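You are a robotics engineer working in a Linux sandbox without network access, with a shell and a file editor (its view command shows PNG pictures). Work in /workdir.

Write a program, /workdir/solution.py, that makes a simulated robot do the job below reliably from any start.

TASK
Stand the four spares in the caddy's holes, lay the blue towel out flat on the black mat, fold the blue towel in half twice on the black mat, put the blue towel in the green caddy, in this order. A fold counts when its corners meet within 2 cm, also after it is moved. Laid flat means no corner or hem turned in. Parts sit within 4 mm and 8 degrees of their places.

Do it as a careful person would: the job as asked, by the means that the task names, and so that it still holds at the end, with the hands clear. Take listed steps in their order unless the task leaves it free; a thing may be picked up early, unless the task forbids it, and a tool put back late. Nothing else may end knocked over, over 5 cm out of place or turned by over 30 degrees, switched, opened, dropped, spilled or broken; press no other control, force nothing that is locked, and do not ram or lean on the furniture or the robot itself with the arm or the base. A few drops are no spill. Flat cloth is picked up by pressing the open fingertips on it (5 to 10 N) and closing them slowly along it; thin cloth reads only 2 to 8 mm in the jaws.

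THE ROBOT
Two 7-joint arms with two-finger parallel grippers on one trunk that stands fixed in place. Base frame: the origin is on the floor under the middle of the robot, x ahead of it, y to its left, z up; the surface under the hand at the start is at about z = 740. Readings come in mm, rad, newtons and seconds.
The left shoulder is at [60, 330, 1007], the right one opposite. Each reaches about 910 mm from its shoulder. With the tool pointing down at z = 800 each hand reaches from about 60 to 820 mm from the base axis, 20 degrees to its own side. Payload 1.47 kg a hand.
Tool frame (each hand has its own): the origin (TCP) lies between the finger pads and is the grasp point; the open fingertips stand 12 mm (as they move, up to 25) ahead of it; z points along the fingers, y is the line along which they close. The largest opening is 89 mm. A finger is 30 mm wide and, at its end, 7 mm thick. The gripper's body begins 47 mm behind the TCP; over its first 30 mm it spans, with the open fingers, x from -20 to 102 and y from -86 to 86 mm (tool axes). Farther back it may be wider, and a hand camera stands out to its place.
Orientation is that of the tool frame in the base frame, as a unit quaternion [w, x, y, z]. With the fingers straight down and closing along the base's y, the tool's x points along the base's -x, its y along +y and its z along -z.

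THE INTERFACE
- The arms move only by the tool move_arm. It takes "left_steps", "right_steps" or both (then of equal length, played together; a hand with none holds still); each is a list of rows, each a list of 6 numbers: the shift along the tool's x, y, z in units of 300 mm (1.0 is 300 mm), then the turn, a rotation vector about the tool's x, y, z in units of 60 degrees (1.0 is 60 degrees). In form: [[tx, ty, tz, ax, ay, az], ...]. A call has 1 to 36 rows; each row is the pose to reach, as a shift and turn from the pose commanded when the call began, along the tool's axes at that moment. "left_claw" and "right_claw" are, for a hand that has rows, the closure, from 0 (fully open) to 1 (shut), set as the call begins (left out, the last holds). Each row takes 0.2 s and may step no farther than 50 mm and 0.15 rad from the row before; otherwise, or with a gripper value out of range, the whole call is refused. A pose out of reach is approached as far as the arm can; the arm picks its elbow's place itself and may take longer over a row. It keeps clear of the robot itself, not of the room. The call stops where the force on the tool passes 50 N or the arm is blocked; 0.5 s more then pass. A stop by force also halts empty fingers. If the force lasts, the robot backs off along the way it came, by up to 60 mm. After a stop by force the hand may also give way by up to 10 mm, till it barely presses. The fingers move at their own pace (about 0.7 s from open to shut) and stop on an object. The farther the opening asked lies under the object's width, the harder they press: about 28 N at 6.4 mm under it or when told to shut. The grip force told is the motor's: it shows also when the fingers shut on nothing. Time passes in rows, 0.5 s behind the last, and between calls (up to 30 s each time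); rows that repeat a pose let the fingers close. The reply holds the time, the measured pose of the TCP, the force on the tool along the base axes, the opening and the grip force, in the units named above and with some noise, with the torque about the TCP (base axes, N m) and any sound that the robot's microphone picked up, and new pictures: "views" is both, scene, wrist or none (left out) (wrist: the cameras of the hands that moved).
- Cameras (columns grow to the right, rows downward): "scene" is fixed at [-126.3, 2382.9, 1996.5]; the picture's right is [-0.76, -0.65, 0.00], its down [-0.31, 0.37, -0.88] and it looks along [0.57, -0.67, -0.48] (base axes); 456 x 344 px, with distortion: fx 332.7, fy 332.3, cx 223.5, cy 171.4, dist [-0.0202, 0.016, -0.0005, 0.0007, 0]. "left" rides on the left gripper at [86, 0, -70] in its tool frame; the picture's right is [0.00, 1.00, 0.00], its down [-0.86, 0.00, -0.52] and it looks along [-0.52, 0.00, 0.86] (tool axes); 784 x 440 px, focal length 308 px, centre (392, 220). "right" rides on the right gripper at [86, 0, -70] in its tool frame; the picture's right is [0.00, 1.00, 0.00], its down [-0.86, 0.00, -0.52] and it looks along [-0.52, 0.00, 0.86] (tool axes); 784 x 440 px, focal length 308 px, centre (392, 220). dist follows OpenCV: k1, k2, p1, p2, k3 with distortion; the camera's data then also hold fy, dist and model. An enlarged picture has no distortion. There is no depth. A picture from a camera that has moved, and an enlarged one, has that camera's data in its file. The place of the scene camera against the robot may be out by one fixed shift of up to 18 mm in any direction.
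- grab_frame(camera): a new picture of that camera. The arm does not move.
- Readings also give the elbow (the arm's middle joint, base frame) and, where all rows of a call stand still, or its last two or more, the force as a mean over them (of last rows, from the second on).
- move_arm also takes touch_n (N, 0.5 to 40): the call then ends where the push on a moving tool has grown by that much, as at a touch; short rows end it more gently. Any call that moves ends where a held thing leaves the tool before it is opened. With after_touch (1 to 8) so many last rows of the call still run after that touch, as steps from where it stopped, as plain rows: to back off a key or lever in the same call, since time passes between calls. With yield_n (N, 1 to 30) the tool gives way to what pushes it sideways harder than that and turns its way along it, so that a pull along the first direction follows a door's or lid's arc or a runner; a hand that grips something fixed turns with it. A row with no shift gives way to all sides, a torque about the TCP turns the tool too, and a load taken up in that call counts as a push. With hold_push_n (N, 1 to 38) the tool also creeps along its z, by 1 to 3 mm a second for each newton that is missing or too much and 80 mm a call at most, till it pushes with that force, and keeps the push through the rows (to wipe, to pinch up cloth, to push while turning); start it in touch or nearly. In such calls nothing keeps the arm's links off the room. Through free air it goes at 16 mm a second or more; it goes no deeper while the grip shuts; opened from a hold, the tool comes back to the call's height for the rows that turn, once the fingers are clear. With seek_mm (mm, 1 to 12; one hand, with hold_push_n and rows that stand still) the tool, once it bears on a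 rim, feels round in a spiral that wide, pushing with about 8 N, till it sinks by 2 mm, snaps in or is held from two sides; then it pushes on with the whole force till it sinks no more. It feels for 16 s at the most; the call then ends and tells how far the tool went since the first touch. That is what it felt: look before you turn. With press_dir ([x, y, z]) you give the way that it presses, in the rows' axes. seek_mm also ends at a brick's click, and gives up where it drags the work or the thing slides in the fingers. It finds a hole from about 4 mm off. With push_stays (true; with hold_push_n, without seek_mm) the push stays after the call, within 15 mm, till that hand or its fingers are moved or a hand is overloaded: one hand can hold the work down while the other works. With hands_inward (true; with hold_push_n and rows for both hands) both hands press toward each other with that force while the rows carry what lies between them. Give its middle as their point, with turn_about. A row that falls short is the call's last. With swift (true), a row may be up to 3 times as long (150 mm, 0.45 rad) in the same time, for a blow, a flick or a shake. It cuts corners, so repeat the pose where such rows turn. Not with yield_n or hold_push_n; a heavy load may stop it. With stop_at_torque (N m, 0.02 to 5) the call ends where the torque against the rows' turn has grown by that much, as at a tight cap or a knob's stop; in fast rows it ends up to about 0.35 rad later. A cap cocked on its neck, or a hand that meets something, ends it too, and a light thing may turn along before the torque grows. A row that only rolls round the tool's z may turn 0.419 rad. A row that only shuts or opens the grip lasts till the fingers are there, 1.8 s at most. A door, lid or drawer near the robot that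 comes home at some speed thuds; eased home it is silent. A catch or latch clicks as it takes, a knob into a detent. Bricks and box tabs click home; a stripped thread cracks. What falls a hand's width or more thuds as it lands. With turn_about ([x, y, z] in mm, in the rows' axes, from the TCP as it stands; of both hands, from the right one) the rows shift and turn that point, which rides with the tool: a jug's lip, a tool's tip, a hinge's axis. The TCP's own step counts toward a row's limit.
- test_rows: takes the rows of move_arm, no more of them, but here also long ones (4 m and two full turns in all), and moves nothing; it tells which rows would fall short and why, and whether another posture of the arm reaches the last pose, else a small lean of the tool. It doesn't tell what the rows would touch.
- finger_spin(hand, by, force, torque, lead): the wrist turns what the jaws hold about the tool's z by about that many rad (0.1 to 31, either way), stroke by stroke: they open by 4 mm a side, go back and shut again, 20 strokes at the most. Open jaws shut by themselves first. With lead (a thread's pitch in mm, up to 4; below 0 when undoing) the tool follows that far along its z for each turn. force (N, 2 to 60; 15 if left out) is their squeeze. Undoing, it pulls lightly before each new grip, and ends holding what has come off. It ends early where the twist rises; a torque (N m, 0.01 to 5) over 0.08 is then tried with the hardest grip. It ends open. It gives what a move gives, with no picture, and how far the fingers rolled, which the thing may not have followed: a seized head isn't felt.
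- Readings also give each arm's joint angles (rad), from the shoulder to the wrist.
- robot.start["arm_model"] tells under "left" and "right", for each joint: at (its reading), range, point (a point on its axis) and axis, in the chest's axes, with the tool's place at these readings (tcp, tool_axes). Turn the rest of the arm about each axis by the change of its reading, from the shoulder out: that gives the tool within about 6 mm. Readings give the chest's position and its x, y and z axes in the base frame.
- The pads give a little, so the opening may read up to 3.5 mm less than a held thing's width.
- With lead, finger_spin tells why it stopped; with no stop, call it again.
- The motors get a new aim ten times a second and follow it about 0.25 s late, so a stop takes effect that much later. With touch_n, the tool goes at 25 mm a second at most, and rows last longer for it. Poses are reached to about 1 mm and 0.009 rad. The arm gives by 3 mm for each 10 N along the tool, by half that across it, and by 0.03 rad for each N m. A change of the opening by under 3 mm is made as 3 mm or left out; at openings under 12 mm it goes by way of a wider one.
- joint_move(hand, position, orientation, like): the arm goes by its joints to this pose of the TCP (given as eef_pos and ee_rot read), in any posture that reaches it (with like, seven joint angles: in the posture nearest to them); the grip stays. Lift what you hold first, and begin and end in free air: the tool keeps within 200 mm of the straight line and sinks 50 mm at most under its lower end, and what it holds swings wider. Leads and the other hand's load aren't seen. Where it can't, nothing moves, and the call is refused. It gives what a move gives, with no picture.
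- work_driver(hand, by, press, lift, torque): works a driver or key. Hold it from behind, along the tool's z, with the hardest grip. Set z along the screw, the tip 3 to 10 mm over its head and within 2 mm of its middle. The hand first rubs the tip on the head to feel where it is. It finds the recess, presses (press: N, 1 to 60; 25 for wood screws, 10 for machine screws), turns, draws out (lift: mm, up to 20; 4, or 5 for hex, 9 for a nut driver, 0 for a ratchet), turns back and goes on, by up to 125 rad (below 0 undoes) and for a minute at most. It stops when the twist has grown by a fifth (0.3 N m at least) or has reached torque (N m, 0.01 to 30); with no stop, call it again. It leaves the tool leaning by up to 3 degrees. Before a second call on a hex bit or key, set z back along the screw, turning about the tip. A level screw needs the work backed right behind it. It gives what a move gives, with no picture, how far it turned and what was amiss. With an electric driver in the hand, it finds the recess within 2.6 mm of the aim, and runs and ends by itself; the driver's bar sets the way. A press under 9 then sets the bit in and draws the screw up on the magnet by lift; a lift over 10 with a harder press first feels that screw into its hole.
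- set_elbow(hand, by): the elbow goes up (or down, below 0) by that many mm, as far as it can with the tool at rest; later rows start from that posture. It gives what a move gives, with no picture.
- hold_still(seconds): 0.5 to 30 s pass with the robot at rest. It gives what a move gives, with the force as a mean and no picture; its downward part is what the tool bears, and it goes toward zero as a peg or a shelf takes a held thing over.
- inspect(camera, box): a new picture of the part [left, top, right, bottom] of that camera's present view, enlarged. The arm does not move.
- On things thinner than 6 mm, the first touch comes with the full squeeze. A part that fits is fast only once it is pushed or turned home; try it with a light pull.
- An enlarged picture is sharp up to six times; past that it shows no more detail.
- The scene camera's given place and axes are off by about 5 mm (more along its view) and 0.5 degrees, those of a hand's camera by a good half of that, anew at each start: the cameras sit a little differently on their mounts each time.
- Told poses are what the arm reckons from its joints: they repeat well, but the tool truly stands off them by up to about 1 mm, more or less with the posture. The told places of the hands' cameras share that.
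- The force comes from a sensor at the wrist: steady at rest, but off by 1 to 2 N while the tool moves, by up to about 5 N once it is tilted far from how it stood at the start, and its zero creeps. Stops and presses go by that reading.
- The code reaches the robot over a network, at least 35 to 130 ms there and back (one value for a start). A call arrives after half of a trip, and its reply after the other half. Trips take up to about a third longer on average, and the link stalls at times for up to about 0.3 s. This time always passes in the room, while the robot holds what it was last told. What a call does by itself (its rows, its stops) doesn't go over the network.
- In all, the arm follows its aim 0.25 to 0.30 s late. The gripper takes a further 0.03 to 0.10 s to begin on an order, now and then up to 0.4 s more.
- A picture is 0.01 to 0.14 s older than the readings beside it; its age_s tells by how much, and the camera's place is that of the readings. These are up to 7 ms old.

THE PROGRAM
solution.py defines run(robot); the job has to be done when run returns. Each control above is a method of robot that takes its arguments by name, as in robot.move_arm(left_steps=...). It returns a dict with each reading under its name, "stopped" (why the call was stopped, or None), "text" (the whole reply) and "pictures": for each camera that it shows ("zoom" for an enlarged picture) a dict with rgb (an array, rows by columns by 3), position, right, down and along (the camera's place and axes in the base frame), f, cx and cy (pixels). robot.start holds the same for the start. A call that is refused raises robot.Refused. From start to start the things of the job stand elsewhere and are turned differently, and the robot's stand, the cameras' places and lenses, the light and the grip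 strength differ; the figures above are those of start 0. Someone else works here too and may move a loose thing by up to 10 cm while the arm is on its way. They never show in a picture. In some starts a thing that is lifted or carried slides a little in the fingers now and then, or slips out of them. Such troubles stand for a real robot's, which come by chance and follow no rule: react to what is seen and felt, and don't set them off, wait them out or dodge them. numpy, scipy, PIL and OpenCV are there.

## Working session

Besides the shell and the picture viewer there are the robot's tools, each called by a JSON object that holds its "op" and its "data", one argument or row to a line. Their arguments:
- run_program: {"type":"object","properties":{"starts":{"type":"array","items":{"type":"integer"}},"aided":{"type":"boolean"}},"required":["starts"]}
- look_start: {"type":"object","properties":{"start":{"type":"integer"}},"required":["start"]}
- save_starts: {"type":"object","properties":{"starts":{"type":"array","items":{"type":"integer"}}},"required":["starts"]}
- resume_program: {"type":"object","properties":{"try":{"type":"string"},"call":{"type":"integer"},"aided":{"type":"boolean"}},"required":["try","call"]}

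Start 0 reads:
clock: 0.0
left_eef_pos: [450.0, 108.4, 993.3]
left_ee_rot: [0.0, 0.0, 1.0, 0.0]
left_ft_force: [0.0, 0.0, 0.0]
left_ft_torque: [0.0, 0.0, 0.0]
left_opening: 88.8
left_grip_force: 0.0
left_joint angles: [0.476, -0.086, 0.038, 2.061, 0.003, 1.166, -2.628]
left_elbow: [83.1, 316.0, 1303.2]
right_eef_pos: [518.5, -302.4, 1008.3]
right_ee_rot: [-0.001, 0.0, 1.0, 0.002]
right_ft_force: [0.0, 0.0, 0.0]
right_ft_torque: [0.0, 0.0, 0.0]
right_opening: 88.8
right_grip_force: 0.1
right_joint angles: [-1.531, -0.508, 1.347, 1.96, 0.511, 1.339, 2.798]
right_elbow: [106.0, -196.0, 1269.0]
chest position: [0.1, -0.1, 1007.1]
chest axes: [[1.0, 0.0, 0.0], [0.0, 1.0, 0.0], [0.0, 0.0, 1.0]]
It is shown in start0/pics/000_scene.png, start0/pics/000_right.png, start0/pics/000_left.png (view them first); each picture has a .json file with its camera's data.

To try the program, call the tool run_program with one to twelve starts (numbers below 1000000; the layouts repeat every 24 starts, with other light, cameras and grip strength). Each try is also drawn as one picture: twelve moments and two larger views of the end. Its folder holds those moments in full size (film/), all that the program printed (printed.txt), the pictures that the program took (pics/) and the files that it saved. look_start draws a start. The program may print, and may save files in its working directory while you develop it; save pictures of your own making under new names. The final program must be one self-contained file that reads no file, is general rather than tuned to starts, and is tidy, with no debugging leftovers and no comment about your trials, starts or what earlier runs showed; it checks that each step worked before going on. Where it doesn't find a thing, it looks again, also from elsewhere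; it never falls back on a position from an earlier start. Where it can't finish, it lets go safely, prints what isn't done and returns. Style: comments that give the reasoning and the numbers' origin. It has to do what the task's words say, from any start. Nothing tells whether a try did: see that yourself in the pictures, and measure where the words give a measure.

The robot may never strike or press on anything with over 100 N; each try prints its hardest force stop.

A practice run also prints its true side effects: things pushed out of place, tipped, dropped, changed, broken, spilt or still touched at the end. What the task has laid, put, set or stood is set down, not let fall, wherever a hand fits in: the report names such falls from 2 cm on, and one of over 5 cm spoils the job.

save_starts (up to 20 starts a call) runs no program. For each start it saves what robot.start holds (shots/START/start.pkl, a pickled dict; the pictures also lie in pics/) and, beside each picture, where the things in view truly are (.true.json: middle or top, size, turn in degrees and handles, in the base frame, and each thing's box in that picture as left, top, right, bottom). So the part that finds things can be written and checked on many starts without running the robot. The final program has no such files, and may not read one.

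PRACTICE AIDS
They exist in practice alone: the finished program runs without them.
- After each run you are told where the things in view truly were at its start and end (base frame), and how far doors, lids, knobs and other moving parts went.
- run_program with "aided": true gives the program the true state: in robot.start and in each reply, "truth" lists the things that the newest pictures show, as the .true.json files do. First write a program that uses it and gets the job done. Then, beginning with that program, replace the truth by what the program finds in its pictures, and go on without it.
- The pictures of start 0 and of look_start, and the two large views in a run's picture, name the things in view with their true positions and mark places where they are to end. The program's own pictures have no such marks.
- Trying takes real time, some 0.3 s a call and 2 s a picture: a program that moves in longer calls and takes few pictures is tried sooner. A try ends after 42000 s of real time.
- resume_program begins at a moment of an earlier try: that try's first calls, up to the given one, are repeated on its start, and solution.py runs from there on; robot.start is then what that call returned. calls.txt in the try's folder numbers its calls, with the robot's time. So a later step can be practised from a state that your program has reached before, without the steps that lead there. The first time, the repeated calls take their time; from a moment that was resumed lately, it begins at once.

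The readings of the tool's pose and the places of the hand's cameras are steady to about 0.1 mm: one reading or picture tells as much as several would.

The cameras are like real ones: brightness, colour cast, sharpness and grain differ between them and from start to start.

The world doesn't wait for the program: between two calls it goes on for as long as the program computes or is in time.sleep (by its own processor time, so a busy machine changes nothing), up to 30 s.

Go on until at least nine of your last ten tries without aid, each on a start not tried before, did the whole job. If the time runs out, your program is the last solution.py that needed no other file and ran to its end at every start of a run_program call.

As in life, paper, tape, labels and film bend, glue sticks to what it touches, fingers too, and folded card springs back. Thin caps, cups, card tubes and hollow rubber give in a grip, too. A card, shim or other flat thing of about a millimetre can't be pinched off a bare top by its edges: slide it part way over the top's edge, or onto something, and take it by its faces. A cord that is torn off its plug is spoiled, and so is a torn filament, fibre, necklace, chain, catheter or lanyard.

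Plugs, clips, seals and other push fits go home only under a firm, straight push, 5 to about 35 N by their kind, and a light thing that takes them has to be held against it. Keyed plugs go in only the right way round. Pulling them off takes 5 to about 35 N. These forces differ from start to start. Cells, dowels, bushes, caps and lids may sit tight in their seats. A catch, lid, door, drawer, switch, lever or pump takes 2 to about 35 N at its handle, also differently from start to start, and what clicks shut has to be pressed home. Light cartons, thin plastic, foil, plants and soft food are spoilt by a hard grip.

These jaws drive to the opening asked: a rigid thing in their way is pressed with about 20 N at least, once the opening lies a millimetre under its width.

```bash
cd /workdir; ls -laR . | head -50; cat start0/pics/*.json; nproc; free -g; python3 -V
```

```text
.:
total 16
drwxr-xr-x  4 agent agent 4096 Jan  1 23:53 .
drwxr-xr-x 22 root  root  4096 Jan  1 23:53 ..
drwxr-xr-x  2 agent agent 4096 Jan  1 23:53 pics
drwxr-xr-x  3 agent agent 4096 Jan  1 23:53 start0

./pics:
total 8
drwxr-xr-x 2 agent agent 4096 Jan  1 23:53 .
drwxr-xr-x 4 agent agent 4096 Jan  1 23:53 ..

./start0:
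total 12
drwxr-xr-x 3 agent agent 4096 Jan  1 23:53 .
drwxr-xr-x 4 agent agent 4096 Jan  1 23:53 ..
drwxr-xr-x 2 agent agent 4096 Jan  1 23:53 pics

./start0/pics:
total 1220
drwxr-xr-x 2 agent agent   4096 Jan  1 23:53 .
drwxr-xr-x 3 agent agent   4096 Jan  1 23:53 ..
-rw-r--r-- 1 agent agent    193 Jan  1  1970 000_left.json
-rw-r--r-- 1 agent agent 479708 Jan  1  1970 000_left.png
-rw-r--r-- 1 agent agent    195 Jan  1  1970 000_right.json
-rw-r--r-- 1 agent agent 475402 Jan  1  1970 000_right.png
-rw-r--r-- 1 agent agent    277 Jan  1  1970 000_scene.json
-rw-r--r-- 1 agent agent 263934 Jan  1  1970 000_scene.png
{"position": [364.3, 109.3, 1063.9], "right": [-0.0003, 1.0, -0.0003], "down": [0.8566, 0.0004, 0.516], "along": [0.516, -0.0001, -0.8566], "f": 307.7, "cx": 392.0, "cy": 220.0, "age_s": 0.044}{"position": [432.3, -302.4, 1078.3], "right": [-0.0005, 1.0, 0.0024], "down": [0.8569, -0.0007, 0.5155], "along": [0.5155, 0.0023, -0.8569], "f": 307.7, "cx": 392.0, "cy": 220.0, "age_s": 0.017}{"position": [-126.3, 2382.9, 1996.5], "right": [-0.7631, -0.6463, 0.0], "down": [-0.3113, 0.3676, -0.8764], "along": [0.5664, -0.6688, -0.4817], "f": 332.7, "cx": 223.5, "cy": 171.4, "fy": 332.3, "dist": [-0.0202, 0.016, -0.0005, 0.0007, 0], "model": "radial", "age_s": 0.042}2
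               total        used        free      shared  buff/cache   available
Mem:               3           0           3           0           0           3
Swap:              0           0           0
Python 3.13.15
```

View /workdir/start0/pics/000_scene.png

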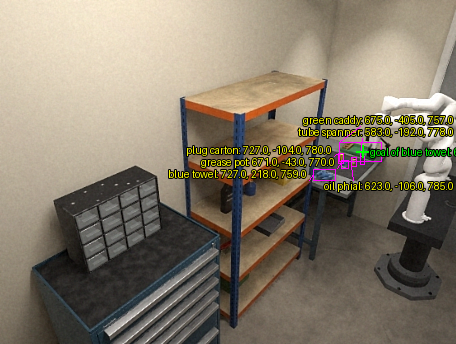

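View /workdir/start0/pics/000_left.png

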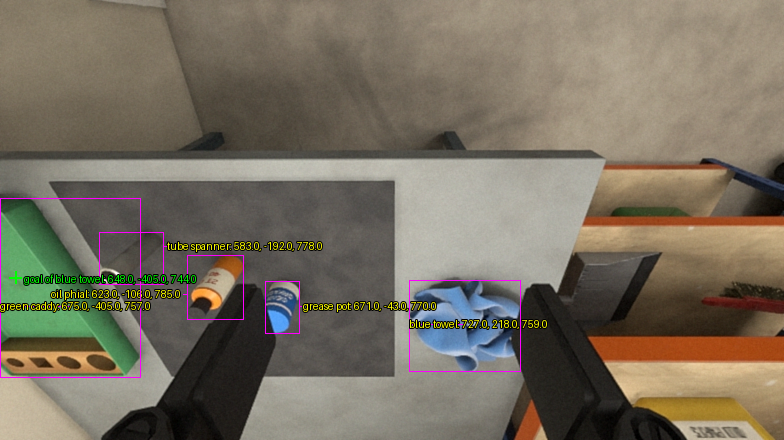

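View /workdir/start0/pics/000_right.png

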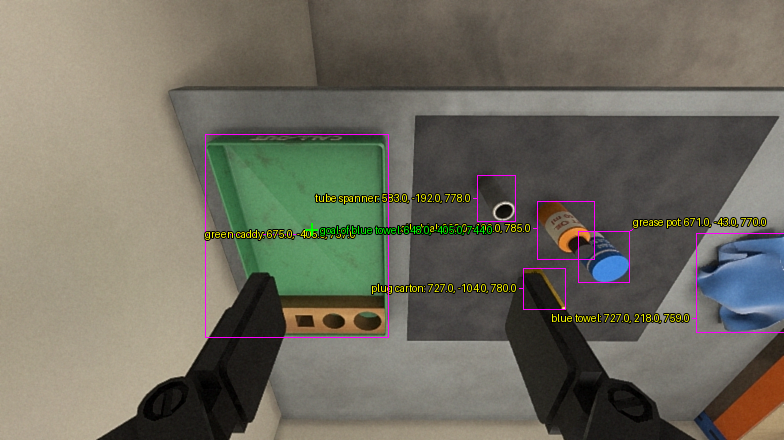

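{"op": "save_starts", "data": {
  "starts": [0,1,2,3,4,5,6,7,8,9,10,11]
}}

```text
shots/0: start.pkl, pics/000_scene.true.json, pics/000_right.true.json, pics/000_left.true.json
shots/1: start.pkl, pics/000_scene.true.json, pics/000_right.true.json, pics/000_left.true.json
shots/2: start.pkl, pics/000_scene.true.json, pics/000_right.true.json, pics/000_left.true.json
shots/3: start.pkl, pics/000_scene.true.json, pics/000_right.true.json, pics/000_left.true.json
shots/4: start.pkl, pics/000_scene.true.json, pics/000_right.true.json, pics/000_left.true.json
shots/5: start.pkl, pics/000_scene.true.json, pics/000_right.true.json, pics/000_left.true.json
shots/6: start.pkl, pics/000_scene.true.json, pics/000_right.true.json, pics/000_left.true.json
shots/7: start.pkl, pics/000_scene.true.json, pics/000_right.true.json, pics/000_left.true.json
shots/8: start.pkl, pics/000_scene.true.json, pics/000_right.true.json, pics/000_left.true.json
shots/9: start.pkl, pics/000_scene.true.json, pics/000_right.true.json, pics/000_left.true.json
shots/10: start.pkl, pics/000_scene.true.json, pics/000_right.true.json, pics/000_left.true.json
shots/11: start.pkl, pics/000_scene.true.json, pics/000_right.true.json, pics/000_left.true.json
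```

{"op": "look_start", "data": {
  "start": 1
}}

```text
clock: 0.0
left_eef_pos: [437.8, 149.5, 999.8]
left_ee_rot: [0.0, 0.0, 1.0, 0.0]
left_ft_force: [0.0, 0.0, 0.0]
left_ft_torque: [0.0, 0.0, 0.0]
left_opening: 88.8
left_grip_force: 0.1
left_joint angles: [0.693, -0.194, -0.229, 2.149, -0.047, 1.183, -2.656]
left_elbow: [63.0, 342.9, 1304.1]
right_eef_pos: [399.7, -232.8, 1052.6]
right_ee_rot: [0.0, 0.0, 1.0, 0.0]
right_ft_force: [0.0, 0.0, 0.0]
right_ft_torque: [0.0, 0.0, 0.0]
right_opening: 88.8
right_grip_force: 0.0
right_joint angles: [0.881, -0.492, -0.476, 2.203, -0.222, 1.389, -2.646]
right_elbow: [17.0, -421.1, 1287.1]
chest position: [0.1, -0.0, 1007.1]
chest axes: [[1.0, 0.0, 0.0], [0.0, 1.0, 0.0], [0.0, 0.0, 1.0]]
pictures: runs/002_start1/pics/000_scene.png, runs/002_start1/pics/000_right.png, runs/002_start1/pics/000_left.png
```

{"op": "save_starts", "data": {
  "starts": [12,13,14,15,16,17,18,19,20,21,22,23]
}}

```text
shots/12: start.pkl, pics/000_scene.true.json, pics/000_right.true.json, pics/000_left.true.json
shots/13: start.pkl, pics/000_scene.true.json, pics/000_right.true.json, pics/000_left.true.json
shots/14: start.pkl, pics/000_scene.true.json, pics/000_right.true.json, pics/000_left.true.json
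shots/15: start.pkl, pics/000_scene.true.json, pics/000_right.true.json, pics/000_left.true.json
shots/16: start.pkl, pics/000_scene.true.json, pics/000_right.true.json, pics/000_left.true.json
shots/17: start.pkl, pics/000_scene.true.json, pics/000_right.true.json, pics/000_left.true.json
shots/18: start.pkl, pics/000_scene.true.json, pics/000_right.true.json, pics/000_left.true.json
shots/19: start.pkl, pics/000_scene.true.json, pics/000_right.true.json, pics/000_left.true.json
shots/20: start.pkl, pics/000_scene.true.json, pics/000_right.true.json, pics/000_left.true.json
shots/21: start.pkl, pics/000_scene.true.json, pics/000_right.true.json, pics/000_left.true.json
shots/22: start.pkl, pics/000_scene.true.json, pics/000_right.true.json, pics/000_left.true.json
shots/23: start.pkl, pics/000_scene.true.json, pics/000_right.true.json, pics/000_left.true.json
```

```bash
cd /workdir; ls shots/0 shots/0/pics; cat shots/0/pics/000_right.true.json; echo; cat shots/0/pics/000_scene.true.json; python3 -c "
import pickle
s=pickle.load(open('shots/0/start.pkl','rb'))
for k,v in s.items():
    if k=='pictures':
        for c,p in v.items(): print(c,{a:(b if a!='rgb' else b.shape) for a,b in p.items()})
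    else: print(k,':',v)
"; pip list 2>/dev/null
```

```text
shots/0:
pics
start.pkl

shots/0/pics:
000_left.json
000_left.png
000_left.true.json
000_right.json
000_right.png
000_right.true.json
000_scene.json
000_scene.png
000_scene.true.json
{"time_s": 0.0, "things": [{"name": "grease pot", "centre": [671.0, -43.0, 770.0], "size": [41.0, 41.0, 54.0], "yaw": -97.0, "tilt": 0, "foot_top_z": [743.0, 797.0], "box": [578, 231, 629, 282]}, {"name": "oil phial", "centre": [623.0, -106.0, 785.0], "size": [32.0, 32.0, 84.0], "yaw": -69.0, "tilt": 0, "foot_top_z": [743.0, 827.0], "box": [537, 201, 594, 259]}, {"name": "plug carton", "centre": [727.0, -104.0, 780.0], "size": [24.0, 24.0, 75.0], "yaw": -80.0, "tilt": 0, "foot_top_z": [743.0, 818.0], "box": [523, 268, 565, 309]}, {"name": "tube spanner", "centre": [583.0, -192.0, 778.0], "size": [22.0, 22.0, 70.0], "yaw": -89.0, "tilt": 0, "foot_top_z": [743.0, 813.0], "box": [477, 175, 515, 221]}, {"name": "blue towel", "centre": [727.0, 218.0, 759.0], "corners": [[702.0, 298.0, 767.0], [673.0, 145.0, 742.0], [753.0, 146.0, 757.0], [830.0, 277.0, 741.0]], "top_z": 798.0, "own_corners": [[699.0, 221.0, 741.0], [672.0, 152.0, 765.0], [665.0, 182.0, 772.0], [830.0, 277.0, 741.0]], "lies_open": 0.23, "box": [696, 233, 784, 332]}, {"name": "black mat", "top": [690.0, -85.0, 743.0], "size": [390.0, 370.0], "yaw": -90.0}, {"name": "green caddy", "top": [648.0, -405.0, 744.0], "size": [178.0, 236.0], "yaw": -90.0}, {"name": "green caddy", "centre": [675.0, -405.0, 757.0], "size": [186.0, 300.0, 34.0], "yaw": -90.0, "tilt": 0, "foot_top_z": [740.0, 774.0], "box": [205, 134, 388, 337]}]}
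{"time_s": 0.0, "things": [{"name": "grease pot", "centre": [671.0, -43.0, 770.0], "size": [41.0, 41.0, 54.0], "yaw": -97.0, "tilt": 0, "foot_top_z": [743.0, 797.0], "box": [341, 160, 348, 168]}, {"name": "oil phial", "centre": [623.0, -106.0, 785.0], "size": [32.0, 32.0, 84.0], "yaw": -69.0, "tilt": 0, "foot_top_z": [743.0, 827.0], "box": [351, 157, 356, 166]}, {"name": "plug carton", "centre": [727.0, -104.0, 780.0], "size": [24.0, 24.0, 75.0], "yaw": -80.0, "tilt": 0, "foot_top_z": [743.0, 818.0], "box": [338, 153, 343, 163]}, {"name": "tube spanner", "centre": [583.0, -192.0, 778.0], "size": [22.0, 22.0, 70.0], "yaw": -89.0, "tilt": 0, "foot_top_z": [743.0, 813.0], "box": [360, 156, 364, 164]}, {"name": "blue towel", "centre": [727.0, 218.0, 759.0], "corners": [[702.0, 298.0, 767.0], [673.0, 145.0, 742.0], [753.0, 146.0, 757.0], [830.0, 277.0, 741.0]], "top_z": 798.0, "own_corners": [[699.0, 221.0, 741.0], [672.0, 152.0, 765.0], [665.0, 182.0, 772.0], [830.0, 277.0, 741.0]], "lies_open": 0.23, "box": [313, 169, 335, 180]}, {"name": "black mat", "top": [690.0, -85.0, 743.0], "size": [390.0, 370.0], "yaw": -90.0}, {"name": "green caddy", "top": [648.0, -405.0, 744.0], "size": [178.0, 236.0], "yaw": -90.0}, {"name": "green caddy", "centre": [675.0, -405.0, 757.0], "size": [186.0, 300.0, 34.0], "yaw": -90.0, "tilt": 0, "foot_top_z": [740.0, 774.0], "box": [339, 142, 381, 161]}]}stopped : None
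text : clock: 0.0
left_eef_pos: [450.0, 108.4, 993.3]
left_ee_rot: [0.0, 0.0, 1.0, 0.0]
left_ft_force: [0.0, 0.0, 0.0]
left_ft_torque: [0.0, 0.0, 0.0]
left_opening: 88.8
left_grip_force: 0.0
left_joint angles: [0.476, -0.086, 0.038, 2.061, 0.003, 1.166, -2.628]
left_elbow: [83.1, 316.0, 1303.2]
right_eef_pos: [518.5, -302.4, 1008.3]
right_ee_rot: [-0.001, 0.0, 1.0, 0.002]
right_ft_force: [0.0, 0.0, 0.0]
right_ft_torque: [0.0, 0.0, 0.0]
right_opening: 88.8
right_grip_force: 0.1
right_joint angles: [-1.531, -0.508, 1.347, 1.96, 0.511, 1.339, 2.798]
right_elbow: [106.0, -196.0, 1269.0]
chest position: [0.1, -0.1, 1007.1]
chest axes: [[1.0, 0.0, 0.0], [0.0, 1.0, 0.0], [0.0, 0.0, 1.0]]
clock : 0.0
left_eef_pos : [450.0, 108.4, 993.3]
left_ee_rot : [0.0, 0.0, 1.0, 0.0]
left_ft_force : [0.0, 0.0, 0.0]
left_ft_torque : [0.0, 0.0, 0.0]
left_opening : 88.8
left_grip_force : 0.0
left_joint angles : [0.476, -0.086, 0.038, 2.061, 0.003, 1.166, -2.628]
left_elbow : [83.1, 316.0, 1303.2]
right_eef_pos : [518.5, -302.4, 1008.3]
right_ee_rot : [-0.001, 0.0, 1.0, 0.002]
right_ft_force : [0.0, 0.0, 0.0]
right_ft_torque : [0.0, 0.0, 0.0]
right_opening : 88.8
right_grip_force : 0.1
right_joint angles : [-1.531, -0.508, 1.347, 1.96, 0.511, 1.339, 2.798]
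right_elbow : [106.0, -196.0, 1269.0]
chest position : [0.1, -0.1, 1007.1]
chest axes : [[1.0, 0.0, 0.0], [0.0, 1.0, 0.0], [0.0, 0.0, 1.0]]
scene {'position': array([-126.3, 2382.9, 1996.5]), 'right': array([-0.7631, -0.6463,  0.    ]), 'down': array([-0.3113,  0.3676, -0.8764]), 'along': array([ 0.5664, -0.6688, -0.4817]), 'f': 332.7, 'cx': 223.5, 'cy': 171.4, 'fy': 332.3, 'dist': array([-0.0202,  0.016 , -0.0005,  0.0007,  0.    ]), 'model': 'radial', 'age_s': 0.042, 'rgb': (344, 456, 3)}
right {'position': array([ 432.3, -302.4, 1078.3]), 'right': array([-5.0e-04,  1.0e+00,  2.4e-03]), 'down': array([ 8.569e-01, -7.000e-04,  5.155e-01]), 'along': array([ 0.5155,  0.0023, -0.8569]), 'f': 307.7, 'cx': 392.0, 'cy': 220.0, 'age_s': 0.017, 'rgb': (440, 784, 3)}
left {'position': array([ 364.3,  109.3, 1063.9]), 'right': array([-3.e-04,  1.e+00, -3.e-04]), 'down': array([8.566e-01, 4.000e-04, 5.160e-01]), 'along': array([ 5.160e-01, -1.000e-04, -8.566e-01]), 'f': 307.7, 'cx': 392.0, 'cy': 220.0, 'age_s': 0.044, 'rgb': (440, 784, 3)}
arm_model : {'left': {'at': [0.47717, -0.08604, 0.0384, 2.06123, 0.00349, 1.16658, -2.62759], 'range': [[-3.05433, 3.05433], [-2.02458, 2.05949], [-3.05433, 3.05433], [-0.05236, 3.15905], [-3.05433, 3.05433], [-1.65806, 3.10669], [-3.05433, 3.05433]], 'point': [[60.0, 330.0, 0.0], [60.0, 330.0, 0.0], [37.6, 341.6, 291.9], [83.2, 315.8, 296.4], [383.8, 145.7, 232.9], [383.8, 145.7, 232.9], [449.9, 108.4, 135.8]], 'axis': [[0.0, 0.0, -1.0], [0.4592, 0.8883, 0.0], [0.0763, -0.0394, -0.9963], [0.4928, 0.8701, 0.0033], [-0.8005, 0.4519, 0.3936], [0.4916, 0.8708, 0.0], [0.0002, -0.0002, 1.0]], 'slides': [False, False, False, False, False, False, False], 'tcp': [449.9, 108.4, -14.0], 'tool_axes': [[-1.0, 0.0, 0.0002], [0.0, 1.0, 0.0002], [-0.0002, 0.0002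, -1.0]]}, 'right': {'at': [-1.53135, -0.50702, 1.34809, 1.95913, 0.51103, 1.33884, 2.79846], 'range': [[-3.05433, 3.05433], [-2.02458, 2.05949], [-3.05433, 3.05433], [-0.05236, 3.15905], [-3.05433, 3.05433], [-1.65806, 3.10669], [-3.05433, 3.05433]], 'point': [[60.0, -330.0, 0.0], [60.0, -330.0, 0.0], [54.4, -187.8, 256.1], [105.9, -195.9, 261.8], [447.2, -277.6, 248.2], [447.2, -277.6, 248.2], [518.7, -302.8, 151.1]], 'axis': [[0.0, 0.0, 1.0], [0.9992, 0.0395, 0.0], [-0.0192, 0.4852, 0.8742], [0.1871, 0.8606, -0.4736], [0.9163, -0.3267, -0.2318], [0.3364, 0.9417, 0.0024], [-0.001, 0.003, -1.0]], 'slides': [False, False, False, False, False, False, False], 'tcp': [518.5, -302.4, 1.3], 'tool_axes': [[-1.0, -0.0001, 0.001], [-0.0001, 1.0, 0.003], [-0.001, 0.003, -1.0]]}}
```

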